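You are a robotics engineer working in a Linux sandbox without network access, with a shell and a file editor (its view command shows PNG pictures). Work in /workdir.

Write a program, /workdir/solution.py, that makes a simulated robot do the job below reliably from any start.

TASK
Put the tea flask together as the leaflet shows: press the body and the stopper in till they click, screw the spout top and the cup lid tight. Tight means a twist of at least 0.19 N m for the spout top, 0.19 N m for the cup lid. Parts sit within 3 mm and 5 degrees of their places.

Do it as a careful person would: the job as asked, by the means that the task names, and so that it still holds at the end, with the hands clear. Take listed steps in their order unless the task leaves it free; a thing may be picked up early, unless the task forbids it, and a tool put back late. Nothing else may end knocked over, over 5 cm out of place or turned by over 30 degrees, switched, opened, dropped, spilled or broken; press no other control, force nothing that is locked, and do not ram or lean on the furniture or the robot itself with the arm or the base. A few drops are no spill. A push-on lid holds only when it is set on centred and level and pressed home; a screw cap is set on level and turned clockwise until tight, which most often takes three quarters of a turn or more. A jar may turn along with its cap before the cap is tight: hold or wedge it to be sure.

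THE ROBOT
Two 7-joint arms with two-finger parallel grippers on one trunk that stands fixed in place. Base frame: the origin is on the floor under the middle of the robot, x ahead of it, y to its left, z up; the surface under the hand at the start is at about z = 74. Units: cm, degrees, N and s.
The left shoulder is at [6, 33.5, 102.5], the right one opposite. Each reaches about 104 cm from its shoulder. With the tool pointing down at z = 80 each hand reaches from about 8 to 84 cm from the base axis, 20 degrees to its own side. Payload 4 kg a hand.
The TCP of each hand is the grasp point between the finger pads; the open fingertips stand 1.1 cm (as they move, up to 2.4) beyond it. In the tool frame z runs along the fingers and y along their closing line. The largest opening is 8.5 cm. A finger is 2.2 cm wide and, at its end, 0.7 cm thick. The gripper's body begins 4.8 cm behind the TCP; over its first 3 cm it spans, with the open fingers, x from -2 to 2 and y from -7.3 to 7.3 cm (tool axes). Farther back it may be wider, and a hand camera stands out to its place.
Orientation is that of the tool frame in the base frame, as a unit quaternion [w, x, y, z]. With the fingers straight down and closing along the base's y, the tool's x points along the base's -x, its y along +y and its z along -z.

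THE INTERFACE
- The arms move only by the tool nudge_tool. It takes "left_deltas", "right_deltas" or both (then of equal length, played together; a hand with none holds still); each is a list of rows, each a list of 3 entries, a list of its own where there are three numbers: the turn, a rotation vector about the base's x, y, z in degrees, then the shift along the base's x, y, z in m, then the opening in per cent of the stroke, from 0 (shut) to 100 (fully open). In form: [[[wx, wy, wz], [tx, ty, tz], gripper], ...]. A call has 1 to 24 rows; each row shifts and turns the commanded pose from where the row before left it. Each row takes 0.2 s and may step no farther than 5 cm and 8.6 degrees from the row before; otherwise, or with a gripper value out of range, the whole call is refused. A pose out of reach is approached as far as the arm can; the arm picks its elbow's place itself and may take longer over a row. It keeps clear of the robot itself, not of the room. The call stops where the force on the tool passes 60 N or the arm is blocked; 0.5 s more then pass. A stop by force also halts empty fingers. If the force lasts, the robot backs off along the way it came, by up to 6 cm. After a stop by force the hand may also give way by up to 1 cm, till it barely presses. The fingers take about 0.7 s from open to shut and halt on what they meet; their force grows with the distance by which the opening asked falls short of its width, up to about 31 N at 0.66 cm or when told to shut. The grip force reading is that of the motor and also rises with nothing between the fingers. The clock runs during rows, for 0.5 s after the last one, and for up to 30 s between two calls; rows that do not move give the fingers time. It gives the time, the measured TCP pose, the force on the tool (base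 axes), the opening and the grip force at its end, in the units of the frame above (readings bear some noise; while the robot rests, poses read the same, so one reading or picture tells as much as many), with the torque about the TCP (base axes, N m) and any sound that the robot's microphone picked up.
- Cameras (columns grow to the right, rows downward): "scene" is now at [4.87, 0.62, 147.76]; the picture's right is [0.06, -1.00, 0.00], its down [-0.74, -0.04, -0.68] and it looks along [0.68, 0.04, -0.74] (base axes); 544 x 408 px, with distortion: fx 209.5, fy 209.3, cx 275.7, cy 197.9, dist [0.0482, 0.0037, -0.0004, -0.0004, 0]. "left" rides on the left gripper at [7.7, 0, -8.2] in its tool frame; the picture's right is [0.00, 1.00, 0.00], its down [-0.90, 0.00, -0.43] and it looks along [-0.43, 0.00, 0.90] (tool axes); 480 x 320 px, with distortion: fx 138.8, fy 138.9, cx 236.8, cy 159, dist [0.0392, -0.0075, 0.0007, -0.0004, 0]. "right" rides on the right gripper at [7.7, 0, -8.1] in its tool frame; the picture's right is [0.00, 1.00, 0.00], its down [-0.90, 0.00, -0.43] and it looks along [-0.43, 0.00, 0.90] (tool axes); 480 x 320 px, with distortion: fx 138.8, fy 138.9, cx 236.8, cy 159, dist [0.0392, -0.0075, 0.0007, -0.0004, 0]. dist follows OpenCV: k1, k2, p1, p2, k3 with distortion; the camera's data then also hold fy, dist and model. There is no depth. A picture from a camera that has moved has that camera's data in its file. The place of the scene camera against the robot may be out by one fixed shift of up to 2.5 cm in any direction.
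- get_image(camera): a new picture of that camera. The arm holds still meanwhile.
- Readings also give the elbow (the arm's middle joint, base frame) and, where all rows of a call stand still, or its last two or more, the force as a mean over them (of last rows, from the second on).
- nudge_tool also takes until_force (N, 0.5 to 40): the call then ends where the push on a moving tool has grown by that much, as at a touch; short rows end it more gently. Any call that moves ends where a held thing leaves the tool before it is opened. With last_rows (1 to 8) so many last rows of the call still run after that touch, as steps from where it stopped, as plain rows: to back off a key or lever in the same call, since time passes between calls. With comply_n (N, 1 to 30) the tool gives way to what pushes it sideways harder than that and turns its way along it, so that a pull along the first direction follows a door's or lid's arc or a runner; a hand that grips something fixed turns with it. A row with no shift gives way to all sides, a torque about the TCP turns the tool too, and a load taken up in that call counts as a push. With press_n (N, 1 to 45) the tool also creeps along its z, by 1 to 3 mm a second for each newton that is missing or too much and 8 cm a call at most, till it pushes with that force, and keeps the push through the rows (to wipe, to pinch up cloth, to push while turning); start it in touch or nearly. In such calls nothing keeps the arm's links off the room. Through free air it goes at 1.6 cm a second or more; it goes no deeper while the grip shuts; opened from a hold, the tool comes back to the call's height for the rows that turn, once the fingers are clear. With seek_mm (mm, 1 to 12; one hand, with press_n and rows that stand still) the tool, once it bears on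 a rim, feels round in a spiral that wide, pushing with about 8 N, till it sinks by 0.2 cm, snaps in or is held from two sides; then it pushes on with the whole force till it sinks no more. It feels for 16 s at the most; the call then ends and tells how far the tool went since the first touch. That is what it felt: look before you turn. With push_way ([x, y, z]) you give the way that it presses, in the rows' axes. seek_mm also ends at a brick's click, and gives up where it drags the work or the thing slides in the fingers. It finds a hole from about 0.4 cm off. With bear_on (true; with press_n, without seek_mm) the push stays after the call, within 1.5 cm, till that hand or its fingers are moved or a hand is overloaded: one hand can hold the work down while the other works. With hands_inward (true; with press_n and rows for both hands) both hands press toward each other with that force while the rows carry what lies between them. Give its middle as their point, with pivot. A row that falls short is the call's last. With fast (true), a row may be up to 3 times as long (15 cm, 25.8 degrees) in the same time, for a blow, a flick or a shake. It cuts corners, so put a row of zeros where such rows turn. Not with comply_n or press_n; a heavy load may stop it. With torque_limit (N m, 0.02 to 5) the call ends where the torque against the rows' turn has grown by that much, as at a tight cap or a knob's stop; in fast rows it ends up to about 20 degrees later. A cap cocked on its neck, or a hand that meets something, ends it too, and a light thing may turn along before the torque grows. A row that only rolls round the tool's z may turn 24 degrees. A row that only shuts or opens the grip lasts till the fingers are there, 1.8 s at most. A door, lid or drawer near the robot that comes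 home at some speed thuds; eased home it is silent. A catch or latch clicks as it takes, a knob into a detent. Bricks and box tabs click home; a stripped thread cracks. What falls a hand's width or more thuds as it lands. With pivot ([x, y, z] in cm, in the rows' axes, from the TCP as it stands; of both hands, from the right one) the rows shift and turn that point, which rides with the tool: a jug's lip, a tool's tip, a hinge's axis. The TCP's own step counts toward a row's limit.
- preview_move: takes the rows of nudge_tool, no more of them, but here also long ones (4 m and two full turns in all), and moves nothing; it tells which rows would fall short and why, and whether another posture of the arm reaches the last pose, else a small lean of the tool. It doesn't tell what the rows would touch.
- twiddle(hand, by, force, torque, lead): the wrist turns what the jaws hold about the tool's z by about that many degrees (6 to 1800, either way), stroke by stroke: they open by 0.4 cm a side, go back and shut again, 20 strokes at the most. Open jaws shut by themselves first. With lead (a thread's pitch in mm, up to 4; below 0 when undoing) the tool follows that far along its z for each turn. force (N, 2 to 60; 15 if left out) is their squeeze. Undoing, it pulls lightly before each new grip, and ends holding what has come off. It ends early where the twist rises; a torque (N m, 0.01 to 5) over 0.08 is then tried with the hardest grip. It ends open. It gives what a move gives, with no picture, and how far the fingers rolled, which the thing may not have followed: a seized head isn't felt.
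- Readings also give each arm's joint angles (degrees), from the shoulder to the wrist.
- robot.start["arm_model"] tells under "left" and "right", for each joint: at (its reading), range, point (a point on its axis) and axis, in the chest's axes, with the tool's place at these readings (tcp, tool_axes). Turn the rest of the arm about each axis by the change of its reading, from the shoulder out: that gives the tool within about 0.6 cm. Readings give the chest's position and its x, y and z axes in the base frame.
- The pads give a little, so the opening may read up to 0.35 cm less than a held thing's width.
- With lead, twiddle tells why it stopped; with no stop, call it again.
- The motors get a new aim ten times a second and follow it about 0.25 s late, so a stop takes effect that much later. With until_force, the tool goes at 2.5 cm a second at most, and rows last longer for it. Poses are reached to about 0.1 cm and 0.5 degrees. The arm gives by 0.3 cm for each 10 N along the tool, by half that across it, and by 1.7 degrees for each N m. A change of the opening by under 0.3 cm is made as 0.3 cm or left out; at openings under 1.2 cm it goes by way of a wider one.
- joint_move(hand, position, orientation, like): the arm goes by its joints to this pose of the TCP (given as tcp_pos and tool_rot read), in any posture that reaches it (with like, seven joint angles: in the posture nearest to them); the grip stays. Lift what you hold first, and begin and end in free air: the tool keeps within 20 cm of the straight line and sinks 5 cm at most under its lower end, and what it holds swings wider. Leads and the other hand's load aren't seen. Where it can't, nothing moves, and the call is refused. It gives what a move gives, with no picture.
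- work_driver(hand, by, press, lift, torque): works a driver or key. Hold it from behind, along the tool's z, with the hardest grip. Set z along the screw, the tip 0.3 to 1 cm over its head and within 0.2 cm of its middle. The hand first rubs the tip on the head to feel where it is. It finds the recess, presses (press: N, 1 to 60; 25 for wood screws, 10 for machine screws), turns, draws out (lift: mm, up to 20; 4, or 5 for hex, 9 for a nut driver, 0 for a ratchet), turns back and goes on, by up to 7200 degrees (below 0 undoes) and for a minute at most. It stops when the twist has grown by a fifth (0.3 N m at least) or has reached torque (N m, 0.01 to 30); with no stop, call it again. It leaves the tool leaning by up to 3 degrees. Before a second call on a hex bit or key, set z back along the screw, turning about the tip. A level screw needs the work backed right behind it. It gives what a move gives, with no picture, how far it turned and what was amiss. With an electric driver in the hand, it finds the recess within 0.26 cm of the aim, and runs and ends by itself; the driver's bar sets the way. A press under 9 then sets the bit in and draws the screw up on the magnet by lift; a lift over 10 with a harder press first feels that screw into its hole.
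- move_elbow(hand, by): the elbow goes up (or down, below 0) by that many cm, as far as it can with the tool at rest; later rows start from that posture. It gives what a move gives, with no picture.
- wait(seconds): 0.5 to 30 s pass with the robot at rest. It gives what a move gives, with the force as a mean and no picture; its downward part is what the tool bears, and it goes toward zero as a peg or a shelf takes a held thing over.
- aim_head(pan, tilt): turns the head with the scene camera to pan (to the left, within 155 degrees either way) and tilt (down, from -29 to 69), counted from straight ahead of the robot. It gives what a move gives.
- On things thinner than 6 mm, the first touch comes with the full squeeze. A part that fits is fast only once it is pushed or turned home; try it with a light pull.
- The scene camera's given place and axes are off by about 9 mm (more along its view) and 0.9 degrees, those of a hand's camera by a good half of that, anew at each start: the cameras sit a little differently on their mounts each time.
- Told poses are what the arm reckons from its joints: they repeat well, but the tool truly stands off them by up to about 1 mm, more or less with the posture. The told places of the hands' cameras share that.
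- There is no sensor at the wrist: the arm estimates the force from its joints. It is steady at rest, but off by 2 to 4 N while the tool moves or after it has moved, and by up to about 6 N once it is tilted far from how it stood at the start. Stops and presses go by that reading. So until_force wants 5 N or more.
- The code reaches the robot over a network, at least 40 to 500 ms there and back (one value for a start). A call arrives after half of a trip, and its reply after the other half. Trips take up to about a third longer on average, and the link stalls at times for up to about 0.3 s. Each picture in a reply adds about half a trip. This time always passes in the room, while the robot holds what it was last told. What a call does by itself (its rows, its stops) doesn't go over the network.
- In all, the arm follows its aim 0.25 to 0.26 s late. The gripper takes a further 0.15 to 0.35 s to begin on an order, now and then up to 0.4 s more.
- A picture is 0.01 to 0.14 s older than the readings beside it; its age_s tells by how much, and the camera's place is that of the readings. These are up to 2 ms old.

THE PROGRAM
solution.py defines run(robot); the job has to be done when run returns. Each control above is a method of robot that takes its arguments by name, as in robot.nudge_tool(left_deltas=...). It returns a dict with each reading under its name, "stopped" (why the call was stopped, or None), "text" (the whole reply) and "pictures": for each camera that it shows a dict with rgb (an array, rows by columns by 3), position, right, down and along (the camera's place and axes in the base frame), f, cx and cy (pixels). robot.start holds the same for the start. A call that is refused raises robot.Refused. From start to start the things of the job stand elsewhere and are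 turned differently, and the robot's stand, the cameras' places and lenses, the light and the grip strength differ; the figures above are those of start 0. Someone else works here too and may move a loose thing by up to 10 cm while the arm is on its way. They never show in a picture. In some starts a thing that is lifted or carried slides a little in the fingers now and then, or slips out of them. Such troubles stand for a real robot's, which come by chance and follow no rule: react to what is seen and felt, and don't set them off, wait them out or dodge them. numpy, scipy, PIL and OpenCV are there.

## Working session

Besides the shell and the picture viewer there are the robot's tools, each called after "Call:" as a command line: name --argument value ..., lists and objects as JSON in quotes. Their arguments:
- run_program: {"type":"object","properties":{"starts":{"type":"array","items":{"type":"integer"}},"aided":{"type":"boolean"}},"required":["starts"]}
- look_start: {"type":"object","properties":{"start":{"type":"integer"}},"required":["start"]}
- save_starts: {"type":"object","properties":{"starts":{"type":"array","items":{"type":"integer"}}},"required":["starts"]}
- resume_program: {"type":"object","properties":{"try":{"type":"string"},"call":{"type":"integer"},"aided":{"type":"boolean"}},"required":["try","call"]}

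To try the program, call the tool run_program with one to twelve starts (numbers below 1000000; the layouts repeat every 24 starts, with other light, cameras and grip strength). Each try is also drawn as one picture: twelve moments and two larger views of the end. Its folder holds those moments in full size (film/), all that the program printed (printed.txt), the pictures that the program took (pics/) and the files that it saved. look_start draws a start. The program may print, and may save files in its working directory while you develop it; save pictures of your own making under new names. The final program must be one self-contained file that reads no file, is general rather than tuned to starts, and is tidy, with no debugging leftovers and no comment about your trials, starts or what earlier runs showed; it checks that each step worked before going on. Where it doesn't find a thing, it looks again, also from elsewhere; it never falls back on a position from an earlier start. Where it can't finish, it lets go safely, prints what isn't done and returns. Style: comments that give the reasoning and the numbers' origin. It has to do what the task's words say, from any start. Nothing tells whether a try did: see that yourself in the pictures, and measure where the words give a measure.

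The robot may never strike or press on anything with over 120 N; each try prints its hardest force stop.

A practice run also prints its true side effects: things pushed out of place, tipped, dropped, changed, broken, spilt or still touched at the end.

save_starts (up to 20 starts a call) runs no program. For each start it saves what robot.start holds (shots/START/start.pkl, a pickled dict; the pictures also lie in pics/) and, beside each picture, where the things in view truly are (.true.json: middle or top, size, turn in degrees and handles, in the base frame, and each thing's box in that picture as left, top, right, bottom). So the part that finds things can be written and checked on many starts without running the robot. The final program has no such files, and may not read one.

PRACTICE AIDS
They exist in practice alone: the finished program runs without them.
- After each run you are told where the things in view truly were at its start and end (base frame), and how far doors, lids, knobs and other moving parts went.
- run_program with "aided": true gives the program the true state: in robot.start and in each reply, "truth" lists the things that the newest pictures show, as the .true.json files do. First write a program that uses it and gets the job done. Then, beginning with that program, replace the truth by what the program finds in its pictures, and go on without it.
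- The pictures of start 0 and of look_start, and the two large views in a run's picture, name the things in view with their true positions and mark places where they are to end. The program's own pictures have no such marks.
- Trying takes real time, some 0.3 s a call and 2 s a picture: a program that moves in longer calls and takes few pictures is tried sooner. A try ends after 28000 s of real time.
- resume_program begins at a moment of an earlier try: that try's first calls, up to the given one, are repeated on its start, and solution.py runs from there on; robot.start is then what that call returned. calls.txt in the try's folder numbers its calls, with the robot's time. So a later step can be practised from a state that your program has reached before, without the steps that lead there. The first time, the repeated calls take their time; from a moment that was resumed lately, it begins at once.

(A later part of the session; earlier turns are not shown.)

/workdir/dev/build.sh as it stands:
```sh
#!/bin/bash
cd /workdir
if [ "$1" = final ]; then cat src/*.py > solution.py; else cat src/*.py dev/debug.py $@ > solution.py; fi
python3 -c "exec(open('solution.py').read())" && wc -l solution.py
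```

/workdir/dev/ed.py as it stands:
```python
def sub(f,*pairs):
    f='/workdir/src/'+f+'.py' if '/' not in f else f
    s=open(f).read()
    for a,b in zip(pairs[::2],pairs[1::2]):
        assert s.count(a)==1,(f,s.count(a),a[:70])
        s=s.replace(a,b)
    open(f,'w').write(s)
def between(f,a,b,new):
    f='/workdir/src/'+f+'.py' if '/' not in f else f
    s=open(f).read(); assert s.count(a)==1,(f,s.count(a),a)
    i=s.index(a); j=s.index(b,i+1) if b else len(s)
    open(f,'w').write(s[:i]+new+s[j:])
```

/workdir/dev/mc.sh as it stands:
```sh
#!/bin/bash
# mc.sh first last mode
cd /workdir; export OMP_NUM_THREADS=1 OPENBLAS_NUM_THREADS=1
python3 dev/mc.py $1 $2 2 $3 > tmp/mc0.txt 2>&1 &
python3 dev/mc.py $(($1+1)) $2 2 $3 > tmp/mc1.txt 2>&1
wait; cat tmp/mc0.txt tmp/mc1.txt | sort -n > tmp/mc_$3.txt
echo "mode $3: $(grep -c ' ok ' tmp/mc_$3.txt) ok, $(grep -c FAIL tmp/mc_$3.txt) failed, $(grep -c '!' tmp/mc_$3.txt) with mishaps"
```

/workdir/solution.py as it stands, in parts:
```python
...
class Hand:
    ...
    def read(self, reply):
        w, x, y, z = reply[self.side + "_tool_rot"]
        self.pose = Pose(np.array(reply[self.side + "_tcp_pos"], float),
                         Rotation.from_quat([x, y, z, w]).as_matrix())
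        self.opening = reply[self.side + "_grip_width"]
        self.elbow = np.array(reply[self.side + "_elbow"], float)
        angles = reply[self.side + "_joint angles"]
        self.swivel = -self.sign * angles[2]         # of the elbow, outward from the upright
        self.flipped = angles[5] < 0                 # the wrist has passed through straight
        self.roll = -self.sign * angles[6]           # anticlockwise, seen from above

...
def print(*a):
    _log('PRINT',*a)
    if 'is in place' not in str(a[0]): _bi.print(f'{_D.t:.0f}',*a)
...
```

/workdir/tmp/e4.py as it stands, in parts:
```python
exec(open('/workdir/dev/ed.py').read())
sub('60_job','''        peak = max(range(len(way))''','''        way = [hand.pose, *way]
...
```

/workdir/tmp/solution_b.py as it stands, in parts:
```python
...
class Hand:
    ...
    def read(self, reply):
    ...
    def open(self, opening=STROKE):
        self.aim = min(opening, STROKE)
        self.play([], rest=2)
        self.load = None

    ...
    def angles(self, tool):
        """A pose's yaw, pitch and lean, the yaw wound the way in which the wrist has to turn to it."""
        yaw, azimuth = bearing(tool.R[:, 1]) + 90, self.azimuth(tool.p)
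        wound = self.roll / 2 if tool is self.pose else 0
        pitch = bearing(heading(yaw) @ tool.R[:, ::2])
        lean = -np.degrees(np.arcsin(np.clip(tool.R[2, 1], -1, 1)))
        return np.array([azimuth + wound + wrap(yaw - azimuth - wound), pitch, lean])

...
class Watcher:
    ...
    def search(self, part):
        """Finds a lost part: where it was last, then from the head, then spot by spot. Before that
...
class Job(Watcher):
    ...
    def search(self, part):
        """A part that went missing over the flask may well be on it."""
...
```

```bash
cd /workdir; cat > /tmp/e.py <<'E'
exec(open('/workdir/dev/ed.py').read())
sub('40_arms','''        self.flipped = angles[5] < 0                 # the wrist has passed through straight
''','''        self.flipped = angles[5] < 0 or abs(angles[4]) > 100      # the wrist is bent the other way
''')
E
python3 /tmp/e.py; awk 'length>110' src/*.py; python3 - <<'E'
import re,glob
# how often would the new rules have fired in ordinary runs?
for b in ['023','024','025','027','033','034']:
    n=m=0
    for f in glob.glob(f'/workdir/runs/{b}_*/log.txt'):
        for l in open(f):
            x=re.search(r'\. \w+ ([lr]) .* q \[(.*?)\]',l)
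            if x:
                q=eval(x[2])
                if x[1]=='l' and abs(q[4])>100: n+=1
                if x[1]=='l' and q[2]<-45: m+=1
    print(b,n,m)
E
dev/mc.sh 0 48 0; dev/build.sh final; diff tmp/solution_b.py solution.py
```

```text
023 0 5
024 0 3
025 0 0
027 0 0
033 0 0
034 0 0
mode 0: 48 ok, 0 failed, 0 with mishaps
2003 solution.py
518c518,521
<         score = np.where(usable, picture.fitness[m, row, col], 0.5 if m == GROUND else 0.15).mean(1)
---
>         fitness = picture.fitness[m, row, col]
>         if m == TAN and pose.lying:                      # turned from the light, it is as dark as cork
>             fitness = np.maximum(fitness, picture.fitness[CORK, row, col])
>         score = np.where(usable, fitness, 0.5 if m == GROUND else 0.15).mean(1)
762a766
> REACH = UPPER_ARM + FOREARM - 1.2                  # of the wrist; beyond it the elbow may lock straight
804c808,809
<         self.swivel = abs(angles[2])                 # of the elbow, out of the upright
---
>         self.swivel = -self.sign * angles[2]         # of the elbow, outward from the upright
>         self.flipped = angles[5] < 0 or abs(angles[4]) > 100      # the wrist is bent the other way
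909a915,920
>     def drawn_in(self, tool, rise=0.0):
>         """A pose, moved toward the shoulder till it is within reach, also when raised by so much."""
>         reach = tool.p - HAND * tool.R[:, 2] - self.shoulder
>         excess = flat(reach) - np.sqrt(REACH ** 2 - max(-reach[2], reach[2] + rise) ** 2)
>         return tool.shifted(-max(excess, 0) * heading(bearing(reach)))
> 
918c929
<         if not 27 < span < UPPER_ARM + FOREARM - 1.2:
---
>         if not 27 < span < REACH:
924,925c935,937
<         hinge = unit(np.cross(forearm, z))
<         bend, twist = np.degrees(np.arccos(np.clip([forearm @ z, hinge @ np.cross(upward, way)], -1, 1)))
---
>         hinge, level = unit(np.cross(forearm, z)), np.cross(upward, way)
>         bend = np.degrees(np.arccos(np.clip(forearm @ z, -1, 1)))
>         twist = np.degrees(np.arctan2(np.cross(level, hinge) @ forearm, hinge @ level))
927c939
<         if not 10 < bend < 110 or abs(roll) > 152 or twist > 125 or upper[:2] @ unit(way[:2]) < 4:
---
>         if not 10 < bend < 110 or abs(roll) > 152 or abs(twist) > 125 or upper[:2] @ unit(way[:2]) < 4:
929,930c941,944
<         # The arm spares its wrist a far clockwise roll by swinging its elbow to the left: to the wall.
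<         if self.side == "left" and (upper[1] > 6 or roll > 80 + 35 * ramp(upper[1], -8, -20)):
---
>         # The arm spares its wrist a far roll or twist by swinging its elbow to the left, by these
>         # centimetres a degree. The wall may stop the left elbow 15 cm beyond its shoulder.
>         outward = upper[1] + max(0.11 * roll + 0.2 * max(-twist, 0), 0)
>         if self.side == "left" and (outward > 8 or roll > 80 + 35 * ramp(upper[1], -8, -20)):
932c946,947
<         return ramp(bend, 28, 10) + ramp(abs(roll), 60, 152) + ramp(twist, 60, 125) + ramp(span, 69, 73)
---
>         return (ramp(bend, 28, 10) + ramp(abs(roll), 60, 152) + ramp(abs(twist), 60, 125)
>                 + ramp(span, 69, 73))
1027a1043
>             poses = [hand.drawn_in(pose, BASKET.height) for pose in poses]      # it may pass over a part
1035,1037c1051,1054
<         """The height at which to pass each of these poses: one rise and one descent in all. A load
<         stays as low as it can, so that it doesn't fall far if it slips. The margins allow for
<         the arm's cutting corners and for errors in the places."""
---
>         """The height at which to pass each of these poses: one rise and one descent in all. The
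>         margins allow for the arm's cutting corners and for errors in the places. A load stays low,
>         so that it doesn't fall far if it slips; but over what is tall enough to be toppled, it gets
>         2 cm more in which to slide down in the fingers."""
1045,1047c1062,1068
<             clear = pose.p[2] - min(cloud[:, 2].min() - TABLE, above[near].min(initial=np.inf))
<             heights.append(max(clear + 2.5, pose.p[2]) if load is None
<                            else max(clear + 1.6, min(poses[0].p[2], poses[-1].p[2])))
---
>             lowest = cloud[:, 2].min() - TABLE
>             rise = -min(lowest, above[near].min(initial=np.inf))
>             if load is None:
>                 heights.append(pose.p[2] + max(rise + 2.5, 0))
>             else:
>                 margin = 1.6 + 2.0 * ramp(lowest + rise, 7, 12)
>                 heights.append(max(pose.p[2] + rise + margin, min(poses[0].p[2], poses[-1].p[2])))
1221,1222c1242,1244
< # The right hand turns over between these two poses, high above everything. With them go joint
< # angles that have the elbow up; the last are those at home.
---
> # The hands turn over in these poses, high above everything and away from the wall. With them go
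> # joint angles that have the elbow up; the last are those at home.
> HIGH_LEFT, LEFT_POSTURE = Pose(np.array([50.0, 15.0, 108.0]), pointing(-23)), [23, 24, 0, 70, 0, 86, 0]
1278a1301,1302
>         if hand is self.left and hand.swivel > 45:        # that elbow would stay out, and meet the wall
>             hand.call("move_elbow", hand=hand.side, by=25)
1290a1315,1321
>     def unflip(self, hand):
>         """The plans count on the wrist's being bent the usual way. Only a move by the joints bends it
>         back, and the tool swings wide in that, so it is made high up."""
>         if hand.flipped:
>             hand.move(hand.drawn_in(hand.pose.shifted(max(0, 103 - hand.pose.p[2]) * UP)), step=3.0)
>             hand.swing(*((HIGH_LEFT, LEFT_POSTURE) if hand is self.left else (HIGH_DOWN, DOWN_POSTURE)))
> 
1294a1326
>         self.unflip(hand)
1297c1329
<         if hand.swivel > 30:
---
>         if abs(hand.swivel) > 30:
1306c1338
<         if hand.swivel > 80:
---
>         if abs(hand.swivel) > 80 or hand.flipped:
1533a1566
>         self.missed = {}              # where a part was last expected and not seen before a pick
1560c1593,1598
<             raise Mishap(f"the {part.name} isn't where it was")
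---
>             # If a search has found it here since the last miss, it is only hard to see from this side.
>             spot = planned.world(part.middle)
>             if part not in self.missed or flat(self.missed[part] - spot) > 1.0:
>                 self.missed[part] = spot
>                 raise Mishap(f"the {part.name} isn't where it was")
>             self.record(part, planned, 0.3)
1573a1612
>         self.missed.pop(part, None)
1608c1647,1648
<                 grasp, release = move
---
>                 grasp, (tool, pose) = move
>                 righted = bench.poses[part].tilt > 60 > pose.tilt
1610c1650,1652
<                 self.set_down(grasp.hand, *release)
---
>                 self.set_down(grasp.hand, tool, pose)
>                 if righted and part.height < BODY.height:      # lying, a short part's ends look alike
>                     self.identify(part, pose.world(part.middle))
1870c1912,1913
<                 hand.play([hand.pose.shifted((4 if hand.load else 8) * UP)], 1.0, until_force=2 * BUMP)
---
>                 higher = hand.drawn_in(hand.pose.shifted((4 if hand.load else 8) * UP))
>                 hand.play([higher], 1.0, until_force=2 * BUMP)
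```

Call:
run_program --starts '[4008,4009,4010,4011,4012,4013,4014,4015,4016,4017,4018,4019]' --aided false

```text
start 4008: the program ran to its end; ended at 850 s after 358 calls; force stops 0; side effects: none; picture: runs/041_start4008/film.png
truly, at the start (base frame, cm): flask boot middle [60.9, 18.6, 74.8], turned 133.0 degrees; cork sleeve middle [70.4, 35.5, 76.4], turned -98.0 degrees; carry ring middle [57.8, -7.0, 74.4], turned 99.0 degrees; tea basket middle [74.3, 4.9, 77.0], turned 33.0 degrees; strainer lid middle [77.7, -30.8, 75.0], turned -120.0 degrees; flask body middle [85.2, 19.8, 76.6], turned -137.0 degrees; spout top middle [71.1, 14.8, 76.8], turned -123.0 degrees; stopper middle [79.1, -14.0, 75.0], turned 16.0 degrees; cup lid middle [70.0, -12.5, 76.4], turned 89.0 degrees
truly, at the end (base frame, cm): flask boot middle [43.0, -5.4, 74.8], turned 89.0 degrees; cork sleeve middle [43.1, -5.4, 78.0], turned -106.0 degrees; carry ring middle [41.6, -4.8, 84.6], turned 155.0 degrees; flask body middle [43.0, -5.4, 80.6], turned -102.0 degrees; spout top middle [43.0, -5.4, 87.9], turned -119.0 degrees; stopper middle [43.0, -5.4, 90.9], turned 49.0 degrees; cup lid middle [43.0, -5.4, 90.3], turned 153.0 degrees
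the stopper isn't where it was
the boot is in place
the body is in place
the cork sleeve is in place
the carry ring is in place
the tea basket is in place
the strainer lid is in place
the spout top is in place
the stopper is in place
the cup lid is in place
the flask is together

start 4009: the program ran to its end; ended at 763 s after 346 calls; force stops 0; side effects: none; picture: runs/041_start4009/film.png
truly, at the start (base frame, cm): flask boot middle [65.0, -23.2, 74.8], turned -161.0 degrees; cork sleeve middle [70.7, -10.2, 76.4], turned 114.0 degrees; carry ring middle [43.3, -5.7, 74.4], turned 65.0 degrees; tea basket middle [48.5, -31.5, 77.0], turned -174.0 degrees; strainer lid middle [62.1, -5.0, 75.0], turned -141.0 degrees; flask body middle [63.6, 13.8, 76.6], turned -61.0 degrees; spout top middle [69.2, -34.3, 76.8], turned 71.0 degrees; stopper middle [61.6, -12.8, 75.0], turned -107.0 degrees; cup lid middle [57.4, -32.3, 76.4], turned 107.0 degrees
truly, at the end (base frame, cm): flask boot middle [43.0, -5.4, 74.8], turned -131.0 degrees; cork sleeve middle [43.0, -5.4, 78.0], turned 162.0 degrees; carry ring middle [44.5, -5.4, 84.6], turned 1.0 degrees; tea basket middle [43.0, -5.5, 84.7], turned -86.0 degrees; strainer lid middle [47.2, -9.6, 75.1], turned -29.0 degrees; flask body middle [43.0, -5.4, 80.6], turned -102.0 degrees; spout top middle [45.1, 7.0, 76.8], turned 123.0 degrees; stopper middle [58.3, 3.8, 75.1], turned -116.0 degrees; cup lid middle [39.0, 16.0, 76.4], turned -178.0 degrees
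the stopper slipped out of the fingers
the body slipped out of the fingers
the boot is in place
the body is in place
the cork sleeve is in place
the carry ring is in place
the tea basket is in place
the strainer lid slipped out of the fingers
stopped: no hand can get at the strainer lid; not done: strainer lid, spout top, stopper, cup lid

start 4010: the program ran to its end; ended at 766 s after 325 calls; force stops 0; side effects: none; picture: runs/041_start4010/film.png
truly, at the start (base frame, cm): flask boot middle [72.9, 2.5, 74.8], turned 90.0 degrees; cork sleeve middle [47.1, 15.0, 76.4], turned 176.0 degrees; carry ring middle [51.0, 33.6, 74.4], turned 109.0 degrees; tea basket middle [77.0, -19.9, 77.0], turned -64.0 degrees; strainer lid middle [64.6, -8.3, 75.0], turned 34.0 degrees; flask body middle [72.4, 17.5, 76.6], turned 110.0 degrees; spout top middle [57.0, 4.0, 76.8], turned -41.0 degrees; stopper middle [60.0, -33.6, 75.0], turned 36.0 degrees; cup lid middle [64.3, -19.7, 76.4], turned 88.0 degrees
truly, at the end (base frame, cm): flask boot middle [43.1, -4.6, 74.8], turned 133.0 degrees; cork sleeve middle [43.1, -4.6, 78.0], turned -168.0 degrees; carry ring middle [41.6, -4.1, 84.6], turned 163.0 degrees; flask body middle [43.1, -4.6, 80.6], turned -108.0 degrees; spout top middle [43.1, -4.6, 87.9], turned -18.0 degrees; stopper middle [43.1, -4.6, 90.9], turned 34.0 degrees; cup lid middle [43.1, -4.6, 90.3], turned 122.0 degrees
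the boot is in place
the body is in place
the cork sleeve is in place
the carry ring is in place
the tea basket is in place
the strainer lid is in place
the spout top is in place
the stopper is in place
the cup lid is in place
the flask is together

start 4011: the program ran to its end; ended at 907 s after 366 calls; force stops 0; side effects: none; picture: runs/041_start4011/film.png
truly, at the start (base frame, cm): flask boot middle [69.3, -2.4, 74.8], turned -147.0 degrees; cork sleeve middle [61.6, 18.2, 76.4], turned 144.0 degrees; carry ring middle [74.1, 10.3, 74.4], turned 78.0 degrees; tea basket middle [78.0, -3.2, 77.0], turned 101.0 degrees; strainer lid middle [53.4, 9.2, 75.0], turned 35.0 degrees; flask body middle [87.0, 29.6, 76.6], turned 28.0 degrees; spout top middle [71.6, -13.1, 76.8], turned 112.0 degrees; stopper middle [76.0, -26.1, 75.0], turned 98.0 degrees; cup lid middle [53.4, -5.3, 76.4], turned 27.0 degrees
truly, at the end (base frame, cm): flask boot middle [43.0, -4.8, 74.8], turned 145.0 degrees; cork sleeve middle [43.0, -4.8, 78.0], turned 167.0 degrees; carry ring middle [44.5, -4.5, 84.6], turned 8.0 degrees; flask body middle [43.0, -4.8, 80.6], turned -102.0 degrees; spout top middle [43.0, -4.8, 87.9], turned 174.0 degrees; stopper middle [43.0, -4.8, 90.9], turned 158.0 degrees; cup lid middle [43.0, -4.8, 90.3], turned 62.0 degrees
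the body slipped out of the fingers
the boot is in place
the body is in place
the cork sleeve is in place
the carry ring is in place
the tea basket is in place
the strainer lid is in place
the spout top is in place
the stopper is in place
the cup lid is in place
the flask is together

start 4012: the program ran to its end; ended at 785 s after 323 calls; force stops 0; side effects: none; picture: runs/041_start4012/film.png
truly, at the start (base frame, cm): flask boot middle [60.5, 5.6, 74.8], turned 75.0 degrees; cork sleeve middle [59.3, 40.4, 76.4], turned -79.0 degrees; carry ring middle [72.1, 7.4, 74.4], turned -123.0 degrees; tea basket middle [71.3, -5.2, 77.0], turned -70.0 degrees; strainer lid middle [56.1, -24.1, 75.0], turned -63.0 degrees; flask body middle [56.2, 18.9, 76.6], turned 14.0 degrees; spout top middle [66.8, 28.4, 76.8], turned 82.0 degrees; stopper middle [38.6, 4.7, 75.0], turned -123.0 degrees; cup lid middle [61.5, -12.1, 76.4], turned 24.0 degrees; leaflet middle [90.6, 16.7, 87.3], turned -92.0 degrees
truly, at the end (base frame, cm): flask boot middle [43.1, -5.0, 74.8], turned 76.0 degrees; cork sleeve middle [43.1, -4.9, 78.0], turned -87.0 degrees; carry ring middle [41.7, -5.2, 84.6], turned -169.0 degrees; flask body middle [43.1, -5.0, 80.6], turned -80.0 degrees; spout top middle [43.1, -5.0, 87.9], turned 85.0 degrees; stopper middle [43.1, -5.0, 90.9], turned -17.0 degrees; cup lid middle [43.1, -5.0, 90.3], turned 105.0 degrees
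the boot is in place
the body is in place
the cork sleeve is in place
the carry ring is in place
the tea basket is in place
the strainer lid is in place
the spout top is in place
the stopper is in place
the cup lid is in place
the flask is together

start 4013: the program ran to its end; ended at 837 s after 313 calls; force stops 0; side effects: none; picture: runs/041_start4013/film.png
truly, at the start (base frame, cm): flask boot middle [60.6, -4.9, 74.8], turned 123.0 degrees; cork sleeve middle [50.7, -3.2, 76.4], turned -74.0 degrees; carry ring middle [74.5, 18.7, 74.4], turned 55.0 degrees; tea basket middle [70.0, -11.3, 77.0], turned 148.0 degrees; strainer lid middle [54.6, -14.9, 75.0], turned -1.0 degrees; flask body middle [59.6, 14.5, 76.6], turned 14.0 degrees; spout top middle [51.9, -23.3, 76.8], turned -71.0 degrees; stopper middle [65.9, 3.0, 75.0], turned 23.0 degrees; cup lid middle [64.8, -24.7, 76.4], turned 107.0 degrees
truly, at the end (base frame, cm): flask boot middle [42.9, -5.0, 74.8], turned 112.0 degrees; cork sleeve middle [42.9, -5.0, 78.0], turned -35.0 degrees; carry ring middle [44.3, -4.7, 84.6], turned 12.0 degrees; flask body middle [42.9, -5.1, 80.6], turned -80.0 degrees; spout top middle [42.9, -5.1, 87.9], turned 24.0 degrees; stopper middle [42.9, -5.1, 90.9], turned 49.0 degrees; cup lid middle [42.9, -5.1, 90.3], turned 129.0 degrees
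the boot is in place
the body is in place
the cork sleeve is in place
the carry ring is in place
the tea basket is in place
the strainer lid is in place
the spout top is in place
the stopper is in place
the cup lid is in place
the flask is together

start 4014: the program ran to its end; ended at 844 s after 355 calls; force stops 0; side effects: none; picture: runs/041_start4014/film.png
truly, at the start (base frame, cm): flask boot middle [68.4, -10.6, 74.8], turned -109.0 degrees; cork sleeve middle [60.0, 8.3, 76.4], turned 55.0 degrees; carry ring middle [70.4, 2.2, 74.4], turned -106.0 degrees; tea basket middle [56.7, -5.8, 77.0], turned 165.0 degrees; strainer lid middle [56.4, -23.4, 75.0], turned 127.0 degrees; flask body middle [81.9, -2.4, 76.6], turned 121.0 degrees; spout top middle [69.7, -28.3, 76.8], turned 130.0 degrees; stopper middle [59.5, -46.5, 75.0], turned -44.0 degrees; cup lid middle [80.2, -34.4, 76.4], turned -35.0 degrees
truly, at the end (base frame, cm): flask boot middle [42.9, -5.3, 74.8], turned -101.0 degrees; cork sleeve middle [42.9, -5.4, 78.0], turned 76.0 degrees; carry ring middle [44.3, -5.9, 84.6], turned -22.0 degrees; flask body middle [42.9, -5.3, 80.6], turned -101.0 degrees; spout top middle [42.9, -5.3, 87.9], turned 178.0 degrees; stopper middle [42.9, -5.3, 90.9], turned -86.0 degrees; cup lid middle [42.9, -5.3, 90.3], turned 26.0 degrees
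the boot is in place
the body is in place
the cork sleeve is in place
the carry ring is in place
the tea basket is in place
the strainer lid is in place
the spout top is in place
the stopper is in place
the cup lid is in place
the flask is together

start 4015: the program ran to its end; ended at 735 s after 300 calls; force stops 0; side effects: none; picture: runs/041_start4015/film.png
truly, at the start (base frame, cm): flask boot middle [72.6, -19.5, 74.8], turned 106.0 degrees; cork sleeve middle [75.3, 31.8, 76.4], turned 22.0 degrees; carry ring middle [67.3, 19.2, 74.4], turned 112.0 degrees; tea basket middle [66.5, 9.1, 77.0], turned -74.0 degrees; strainer lid middle [55.8, 18.4, 75.0], turned 69.0 degrees; flask body middle [59.4, 33.7, 76.6], turned -83.0 degrees; spout top middle [55.9, 1.6, 76.8], turned -166.0 degrees; stopper middle [69.6, -11.9, 75.0], turned 131.0 degrees; cup lid middle [66.1, -4.6, 76.4], turned 133.0 degrees
truly, at the end (base frame, cm): flask boot middle [43.2, -5.1, 74.8], turned 130.0 degrees; cork sleeve middle [43.2, -5.2, 78.0], turned 22.0 degrees; carry ring middle [41.7, -4.9, 84.6], turned 167.0 degrees; flask body middle [43.2, -5.2, 80.6], turned -80.0 degrees; spout top middle [43.2, -5.2, 87.9], turned -155.0 degrees; stopper middle [43.2, -5.2, 90.9], turned -178.0 degrees; cup lid middle [43.2, -5.2, 90.3], turned 175.0 degrees
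the boot is in place
the body is in place
the cork sleeve is in place
the carry ring is in place
the tea basket is in place
the strainer lid is in place
the spout top is in place
the stopper is in place
the cup lid is in place
the flask is together

start 4016: the program ran to its end; ended at 928 s after 347 calls; force stops 0; side effects: none; picture: runs/041_start4016/film.png
truly, at the start (base frame, cm): flask boot middle [51.3, 13.0, 74.8], turned -123.0 degrees; cork sleeve middle [73.0, 17.8, 76.4], turned 139.0 degrees; carry ring middle [48.8, -0.8, 74.4], turned 33.0 degrees; tea basket middle [72.2, 7.0, 77.0], turned 94.0 degrees; strainer lid middle [80.7, 5.7, 75.0], turned -93.0 degrees; flask body middle [71.3, 30.1, 76.6], turned -139.0 degrees; spout top middle [79.1, -29.4, 76.8], turned 19.0 degrees; stopper middle [66.8, -17.7, 75.0], turned -154.0 degrees; cup lid middle [61.1, 1.3, 76.4], turned 23.0 degrees
truly, at the end (base frame, cm): flask boot middle [43.1, -5.0, 74.8], turned -144.0 degrees; cork sleeve middle [43.1, -5.0, 78.0], turned 148.0 degrees; carry ring middle [44.6, -4.7, 84.6], turned 11.0 degrees; flask body middle [43.1, -5.0, 80.6], turned -35.0 degrees; spout top middle [43.1, -5.0, 87.9], turned 75.0 degrees; stopper middle [43.1, -5.0, 90.9], turned -82.0 degrees; cup lid middle [43.1, -5.0, 90.3], turned 53.0 degrees
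the boot is in place
the body is in place
the cork sleeve is in place
the carry ring is in place
the tea basket is in place
the strainer lid is in place
the spout top is in place
the stopper is in place
the cup lid is in place
the flask is together

start 4017: the program ran to its end; ended at 785 s after 331 calls; force stops 0; side effects: none; picture: runs/041_start4017/film.png
truly, at the start (base frame, cm): flask boot middle [72.6, 10.6, 74.8], turned 111.0 degrees; cork sleeve middle [48.8, 4.4, 76.4], turned 136.0 degrees; carry ring middle [75.9, 33.1, 74.4], turned -14.0 degrees; tea basket middle [72.4, -12.0, 77.0], turned 47.0 degrees; strainer lid middle [65.4, -35.1, 75.0], turned -66.0 degrees; flask body middle [60.4, 15.9, 76.6], turned -2.0 degrees; spout top middle [58.9, -3.2, 76.8], turned 135.0 degrees; stopper middle [49.3, -11.7, 75.0], turned -98.0 degrees; cup lid middle [71.0, -1.1, 76.4], turned -45.0 degrees
truly, at the end (base frame, cm): flask boot middle [42.9, -5.2, 74.8], turned 36.0 degrees; cork sleeve middle [42.9, -5.2, 78.0], turned -154.0 degrees; carry ring middle [44.3, -5.9, 84.6], turned -23.0 degrees; flask body middle [42.9, -5.2, 80.6], turned -91.0 degrees; spout top middle [42.9, -5.2, 87.9], turned 157.0 degrees; stopper middle [42.9, -5.2, 90.9], turned -113.0 degrees; cup lid middle [42.9, -5.2, 90.3], turned -41.0 degrees
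the boot is in place
the body is in place
the cork sleeve is in place
the carry ring is in place
the tea basket is in place
the strainer lid is in place
the spout top is in place
the stopper is in place
the cup lid is in place
the flask is together

start 4018: the program ran to its end; ended at 880 s after 381 calls; force stops 0; side effects: none; picture: runs/041_start4018/film.png
truly, at the start (base frame, cm): flask boot middle [74.9, -17.3, 74.8], turned 2.0 degrees; cork sleeve middle [47.9, -19.0, 76.4], turned -108.0 degrees; carry ring middle [75.5, 17.8, 74.4], turned -111.0 degrees; tea basket middle [62.4, 11.4, 77.0], turned -20.0 degrees; strainer lid middle [72.8, 2.5, 75.0], turned -86.0 degrees; flask body middle [55.3, -3.1, 76.6], turned -89.0 degrees; spout top middle [52.8, -31.0, 76.8], turned -31.0 degrees; stopper middle [63.7, -7.8, 75.0], turned -140.0 degrees; cup lid middle [69.9, -33.4, 76.4], turned -91.0 degrees
truly, at the end (base frame, cm): flask boot middle [43.2, -4.8, 74.8], turned 55.0 degrees; cork sleeve middle [43.2, -4.8, 78.0], turned -64.0 degrees; carry ring middle [41.7, -4.8, 84.6], turned 180.0 degrees; flask body middle [43.2, -4.8, 80.6], turned 123.0 degrees; spout top middle [43.2, -4.8, 87.9], turned 2.0 degrees; stopper middle [43.2, -4.8, 90.9], turned -166.0 degrees; cup lid middle [43.2, -4.8, 90.3], turned -34.0 degrees
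the body slipped out of the fingers
the boot is in place
the body is in place
the cork sleeve is in place
the carry ring is in place
the tea basket is in place
the strainer lid is in place
the spout top is in place
the stopper is in place
the cup lid is in place
the flask is together

start 4019: the program ran to its end; ended at 808 s after 334 calls; force stops 0; side effects: none; picture: runs/041_start4019/film.png
truly, at the start (base frame, cm): flask boot middle [51.5, -3.0, 74.8], turned 42.0 degrees; cork sleeve middle [50.8, 19.9, 76.4], turned -174.0 degrees; carry ring middle [74.1, 6.3, 74.4], turned 67.0 degrees; tea basket middle [61.4, 6.1, 77.0], turned 153.0 degrees; strainer lid middle [66.8, -32.8, 75.0], turned -161.0 degrees; flask body middle [72.5, 26.1, 76.6], turned -165.0 degrees; spout top middle [64.0, -4.3, 76.8], turned 135.0 degrees; stopper middle [64.0, -15.9, 75.0], turned -9.0 degrees; cup lid middle [72.2, -9.5, 76.4], turned 177.0 degrees
truly, at the end (base frame, cm): flask boot middle [43.2, -5.1, 74.8], turned 24.0 degrees; cork sleeve middle [43.2, -5.1, 78.0], turned -167.0 degrees; carry ring middle [44.6, -5.1, 84.6], turned -4.0 degrees; flask body middle [43.1, -5.1, 80.6], turned 167.0 degrees; spout top middle [43.1, -5.1, 87.9], turned 153.0 degrees; stopper middle [43.1, -5.1, 90.9], turned 41.0 degrees; cup lid middle [43.1, -5.1, 90.3], turned -129.0 degrees
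the boot is in place
the body is in place
the cork sleeve is in place
the carry ring is in place
the tea basket is in place
the strainer lid is in place
the spout top is in place
the stopper is in place
the cup lid is in place
the flask is together
```

```bash
cd /workdir; cp solution.py tmp/solution_d.py; cp -r src tmp/src_d; ls runs/041_start4009 runs/041_start4009/pics | tail -30; tail -30 runs/041_start4009/calls.txt | cut -c1-200
```

```text
335_scene.json
335_scene.png
342_scene.json
342_scene.png
345_right.json
345_right.png
347_right.json
347_right.png
349_right.json
349_right.png
354_left.json
354_left.png
356_left.json
356_left.png
359_right.json
359_right.png
361_right.json
361_right.png
363_right.json
363_right.png
365_right.json
365_right.png
368_scene.json
368_scene.png
369_right.json
369_right.png
380_right.json
380_right.png
382_scene.json
382_scene.png
317 694.6 s nudge_tool
318 694.7 s get_image
319 700.6 s nudge_tool
320 700.7 s get_image
321 707.5 s nudge_tool
322 711.3 s nudge_tool
323 711.4 s get_image
324 717.3 s nudge_tool
325 717.4 s get_image
326 720.3 s nudge_tool
327 720.4 s get_image
328 726.8 s nudge_tool
329 726.9 s get_image
330 732.0 s nudge_tool
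331 732.1 s get_image
332 732.5 s get_image
333 734.8 s nudge_tool
334 737.7 s nudge_tool
335 739.3 s nudge_tool
336 740.7 s nudge_tool
337 743.1 s nudge_tool
338 745.9 s nudge_tool
339 746.9 s nudge_tool
340 748.5 s nudge_tool
341 750.3 s nudge_tool
342 752.1 s nudge_tool
343 752.2 s get_image
344 757.1 s nudge_tool
345 757.2 s get_image
346 762.6 s nudge_tool
```

View /workdir/runs/041_start4009/film.png

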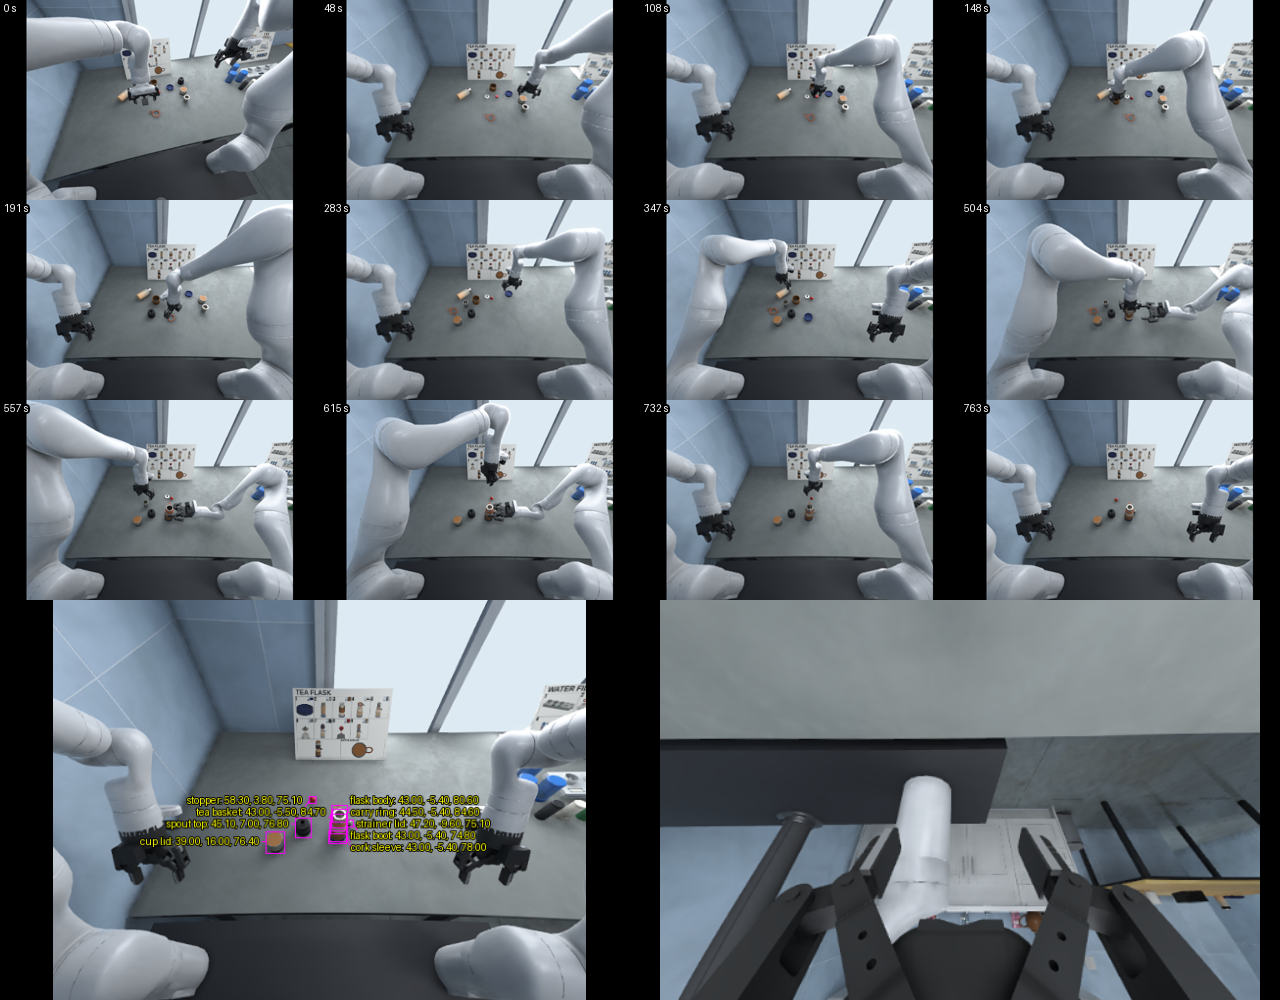

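```bash
cd /workdir; ls runs/041_start4009/pics/*.png | tail -24 | xargs -n1 basename | tr '\n' ' '; cat dev/sheet.py; python3 dev/sheet.py runs/041_start4009 3 1 349 354 356 359 361 363 365 369 380
```

```text
304_right.png 307_right.png 315_right.png 317_scene.png 318_left.png 328_scene.png 329_right.png 331_left.png 333_left.png 335_scene.png 342_scene.png 345_right.png 347_right.png 349_right.png 354_left.png 356_left.png 359_right.png 361_right.png 363_right.png 365_right.png 368_scene.png 369_right.png 380_right.png 382_scene.png """sheet.py run cols scale n1 n2 ... -> tmp/a.png"""
import sys,glob,cv2,numpy as np
run,cols,sc=sys.argv[1],int(sys.argv[2]),float(sys.argv[3])
ims=[]
for n in sys.argv[4:]:
    f=glob.glob(f'{run}/pics/{int(n):03d}_*.png')[0]; im=cv2.imread(f)
    im=cv2.resize(im,(int(480*sc),int(320*sc)),interpolation=cv2.INTER_AREA if sc<1 else cv2.INTER_CUBIC)
    cv2.putText(im,f.split('/')[-1][:-4],(3,14),0,0.5,(0,255,255),1); ims.append(im)
while len(ims)%cols: ims.append(ims[0]*0)
cv2.imwrite('tmp/a.png',np.vstack([np.hstack(ims[i:i+cols]) for i in range(0,len(ims),cols)]))
```

View /workdir/tmp/a.png

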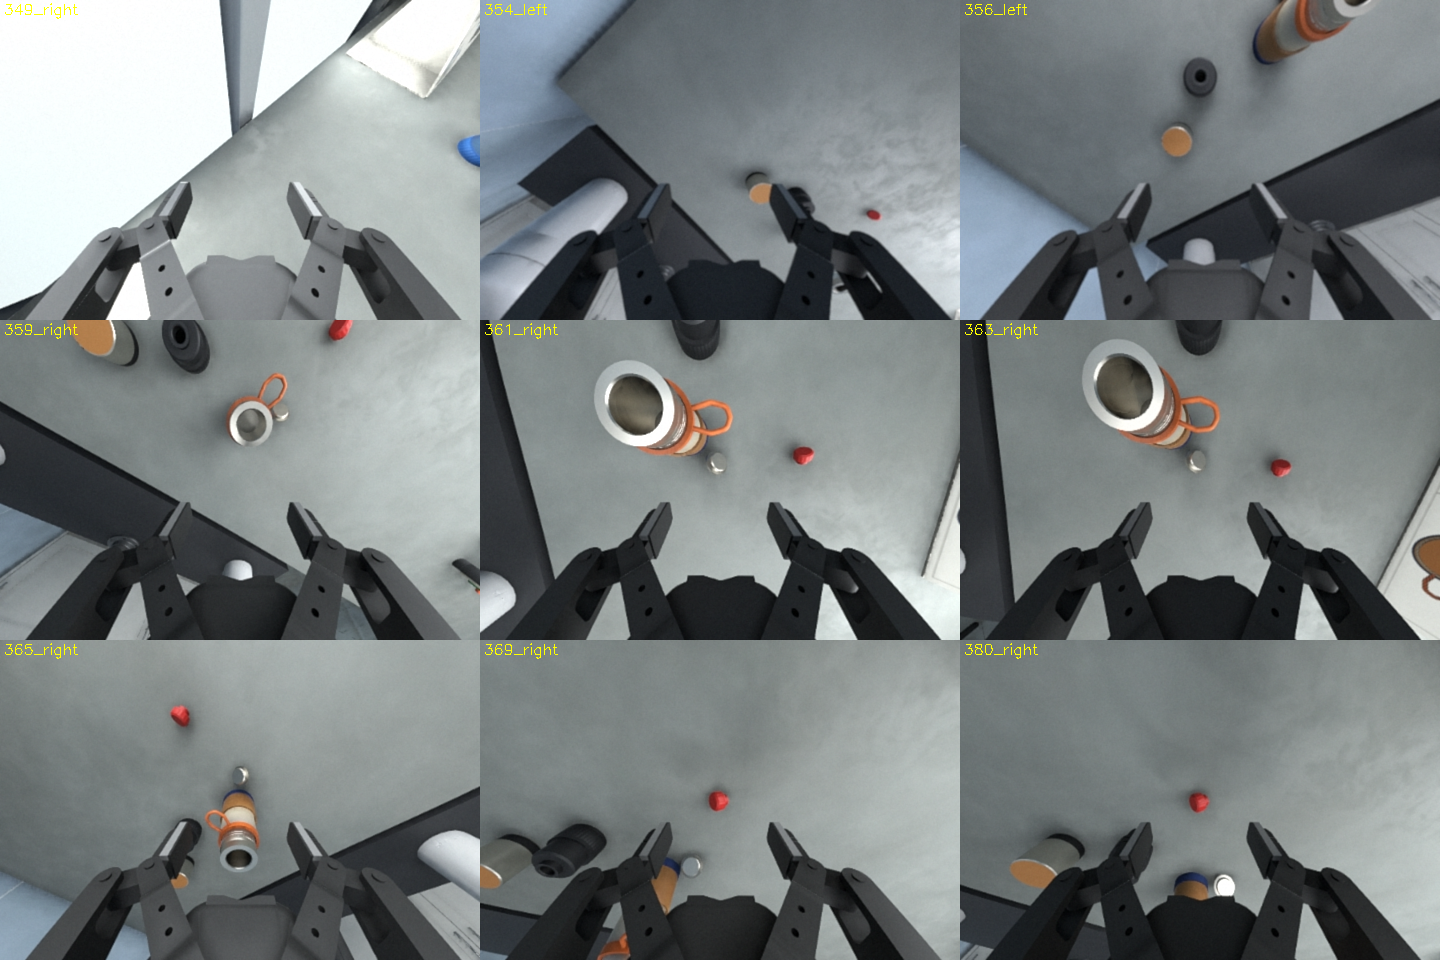

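```bash
cd /workdir; sed -n 30,60p dev/vt.py; cat dev/data.py | head -30; cat src/10_head.py | sed -n 1,115p
```

```text
    out=[]
    for h in ('left','right'):
        b=hand_boxes(l[h+'_grip_width'])
        out.append((Pose(np.array(l[h+'_tcp_pos']),q2R(l[h+'_tool_rot'])),b[:-4] if h==own else b))
    return out
import pickle,os
GW={'flask boot':6.2,'cork sleeve':5.9,'carry ring':5.4,'tea basket':4.2,'strainer lid':1.2,'spout top':5.5,'stopper':2.4,'cup lid':5.5,'flask body':5.2}
def corr(pic,c): pic.pose=pic.told@Pose(np.array(c[:3]),turn(np.array(c[3:])))
def entries(run):
    """(picture, list of (part, true pose, held), tag)"""
    out=[]
    for l in loadrun(run):
        shot=loadpic(l['file']); cam=l['cam']; tag=l['tag']; n,_,k=tag.rpartition(' ')
        held=n if k in('gripped','lifted','carried','mid','under') or (k in('low','high') and '015' in run) else None
        if 'left_tcp_pos' in l: bx=boxes_from(l,cam)
        else: bx=[]
        pic=Picture(cam,shot,bx); pic.file=l['file']
        if not bx and cam!='scene':
            w=GW[n]+(0 if held else 2) if n in GW else 8.5
            pic.robot_boxes=[(pic.told@CAM.inverse(),hand_boxes(min(w,8.5))[:-4])]
        items=[]
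        for name,t in l['T'].items():
            if name not in NM: continue
            t=dict(t)
            if name=='flask body':
                if held==name and '015' in run: t['yaw']=0
                elif t['tilt']>45: t['yaw']=BODYYAW[run]
            elif t['tilt']>8: continue
            elif t['tilt']<3: t['tilt']=0
            items.append((NM[name],truepose(t),held==name))
        out.append((pic,items,tag))
import json,glob,numpy as np,cv2
def loadpic(f):
    d=json.load(open(f[:-4]+'.json')); d={k:(np.array(v,float) if isinstance(v,list) else v) for k,v in d.items()}
    d['rgb']=cv2.imread(f)[:,:,::-1].copy(); d['file']=f; return d
def loadrun(run):
    log=json.load(open(run+'/log.json')); fs=sorted(glob.glob(run+'/pics/*.png'))[3:]
    assert len(fs)==len(log),(len(fs),len(log))
    for l,f in zip(log,fs): l['file']=f; l['T']={t['name']:t for t in l['truth']}
    return log
"""Puts the tea flask together as its leaflet shows.

Every part is a body of revolution of known outline, so it is found and measured by laying that
outline over the pictures. The parts are first set out upright within the left hand's reach. Then
the left hand brings them from above, one by one, while the right hand, held level, watches the
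joint from the side and steadies the flask. Units: cm, degrees, N; base frame unless said otherwise.
"""
from collections import namedtuple
from functools import cached_property, lru_cache
from itertools import product

import cv2
import numpy as np
from scipy.ndimage import binary_fill_holes
from scipy.optimize import least_squares
from scipy.spatial.transform import Rotation

TABLE = 74.0                    # height of the work top, from the robot's description
ROOM = ((28.0, 100.0), (-54.0, 48.0))      # x and y of the table between its front edge, the wall on
                                           # the left and the other kit on the right
EX, EY, UP = np.eye(3)


class GiveUp(Exception):
    """The job can't be finished."""


class Mishap(Exception):
    """A step went wrong in a way that looking again and retrying can mend."""


# ---------------------------------------------------------------------------------------------
# Geometry
# ---------------------------------------------------------------------------------------------

def unit(v):
    return v / np.maximum(np.linalg.norm(v, axis=-1, keepdims=True), 1e-9)


def turn(vector):
    """The rotation matrix of a rotation vector in degrees."""
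    return Rotation.from_rotvec(np.radians(vector)).as_matrix()


def turn_between(start, end):
    """The rotation vector, in degrees, that takes one orientation to another."""
    return np.degrees(Rotation.from_matrix(end @ start.T).as_rotvec())


def wrap(angle):
    return (angle + 180) % 360 - 180


def ramp(x, zero, one):
    return np.clip((x - zero) / (one - zero), 0, 1)


def grid(xs, ys, z=TABLE):
    return np.stack(np.meshgrid(xs, ys, [z], indexing="ij"), -1).reshape(-1, 3)


def bearing(v):
    return np.degrees(np.arctan2(v[1], v[0]))


def heading(angle):
    return np.array([np.cos(np.radians(angle)), np.sin(np.radians(angle)), 0.0])


def flat(v):
    return np.hypot(v[..., 0], v[..., 1])


def leaning(yaw, tilt=0.0):
    """A part's orientation: its x toward yaw, then its axis tipped over toward that side."""
    return turn(yaw * UP) @ turn(tilt * EY)


def pointing(yaw, pitch=0.0, lean=0.0):
    """A tool orientation: fingers down, camera toward yaw, then the fingers swung that way by
    pitch, and to the left of it by lean."""
    return turn(yaw * UP) @ turn(lean * EX) @ turn(-pitch * EY) @ turn(180 * EX)


class Pose(namedtuple("Pose", "p R")):
    """A position and a rotation matrix."""

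    def __matmul__(self, other):
        return Pose(self.p + self.R @ other.p, self.R @ other.R)

    def inverse(self):
        return Pose(-self.R.T @ self.p, self.R.T)

    def world(self, points):
        return self.p + points @ self.R.T

    def local(self, points):
        return (points - self.p) @ self.R

    def shifted(self, by):
        return Pose(self.p + by, self.R)

    def resembles(self, other):
        return np.allclose(self.p, other.p, atol=1.0) and np.allclose(self.R, other.R, atol=0.1)

    @property
    def tilt(self):
        """The angle of the z axis from straight up."""
        return np.degrees(np.arccos(np.clip(self.R[2, 2], -1, 1)))

    @property
    def lying(self):
        return 20 < self.tilt < 160
```

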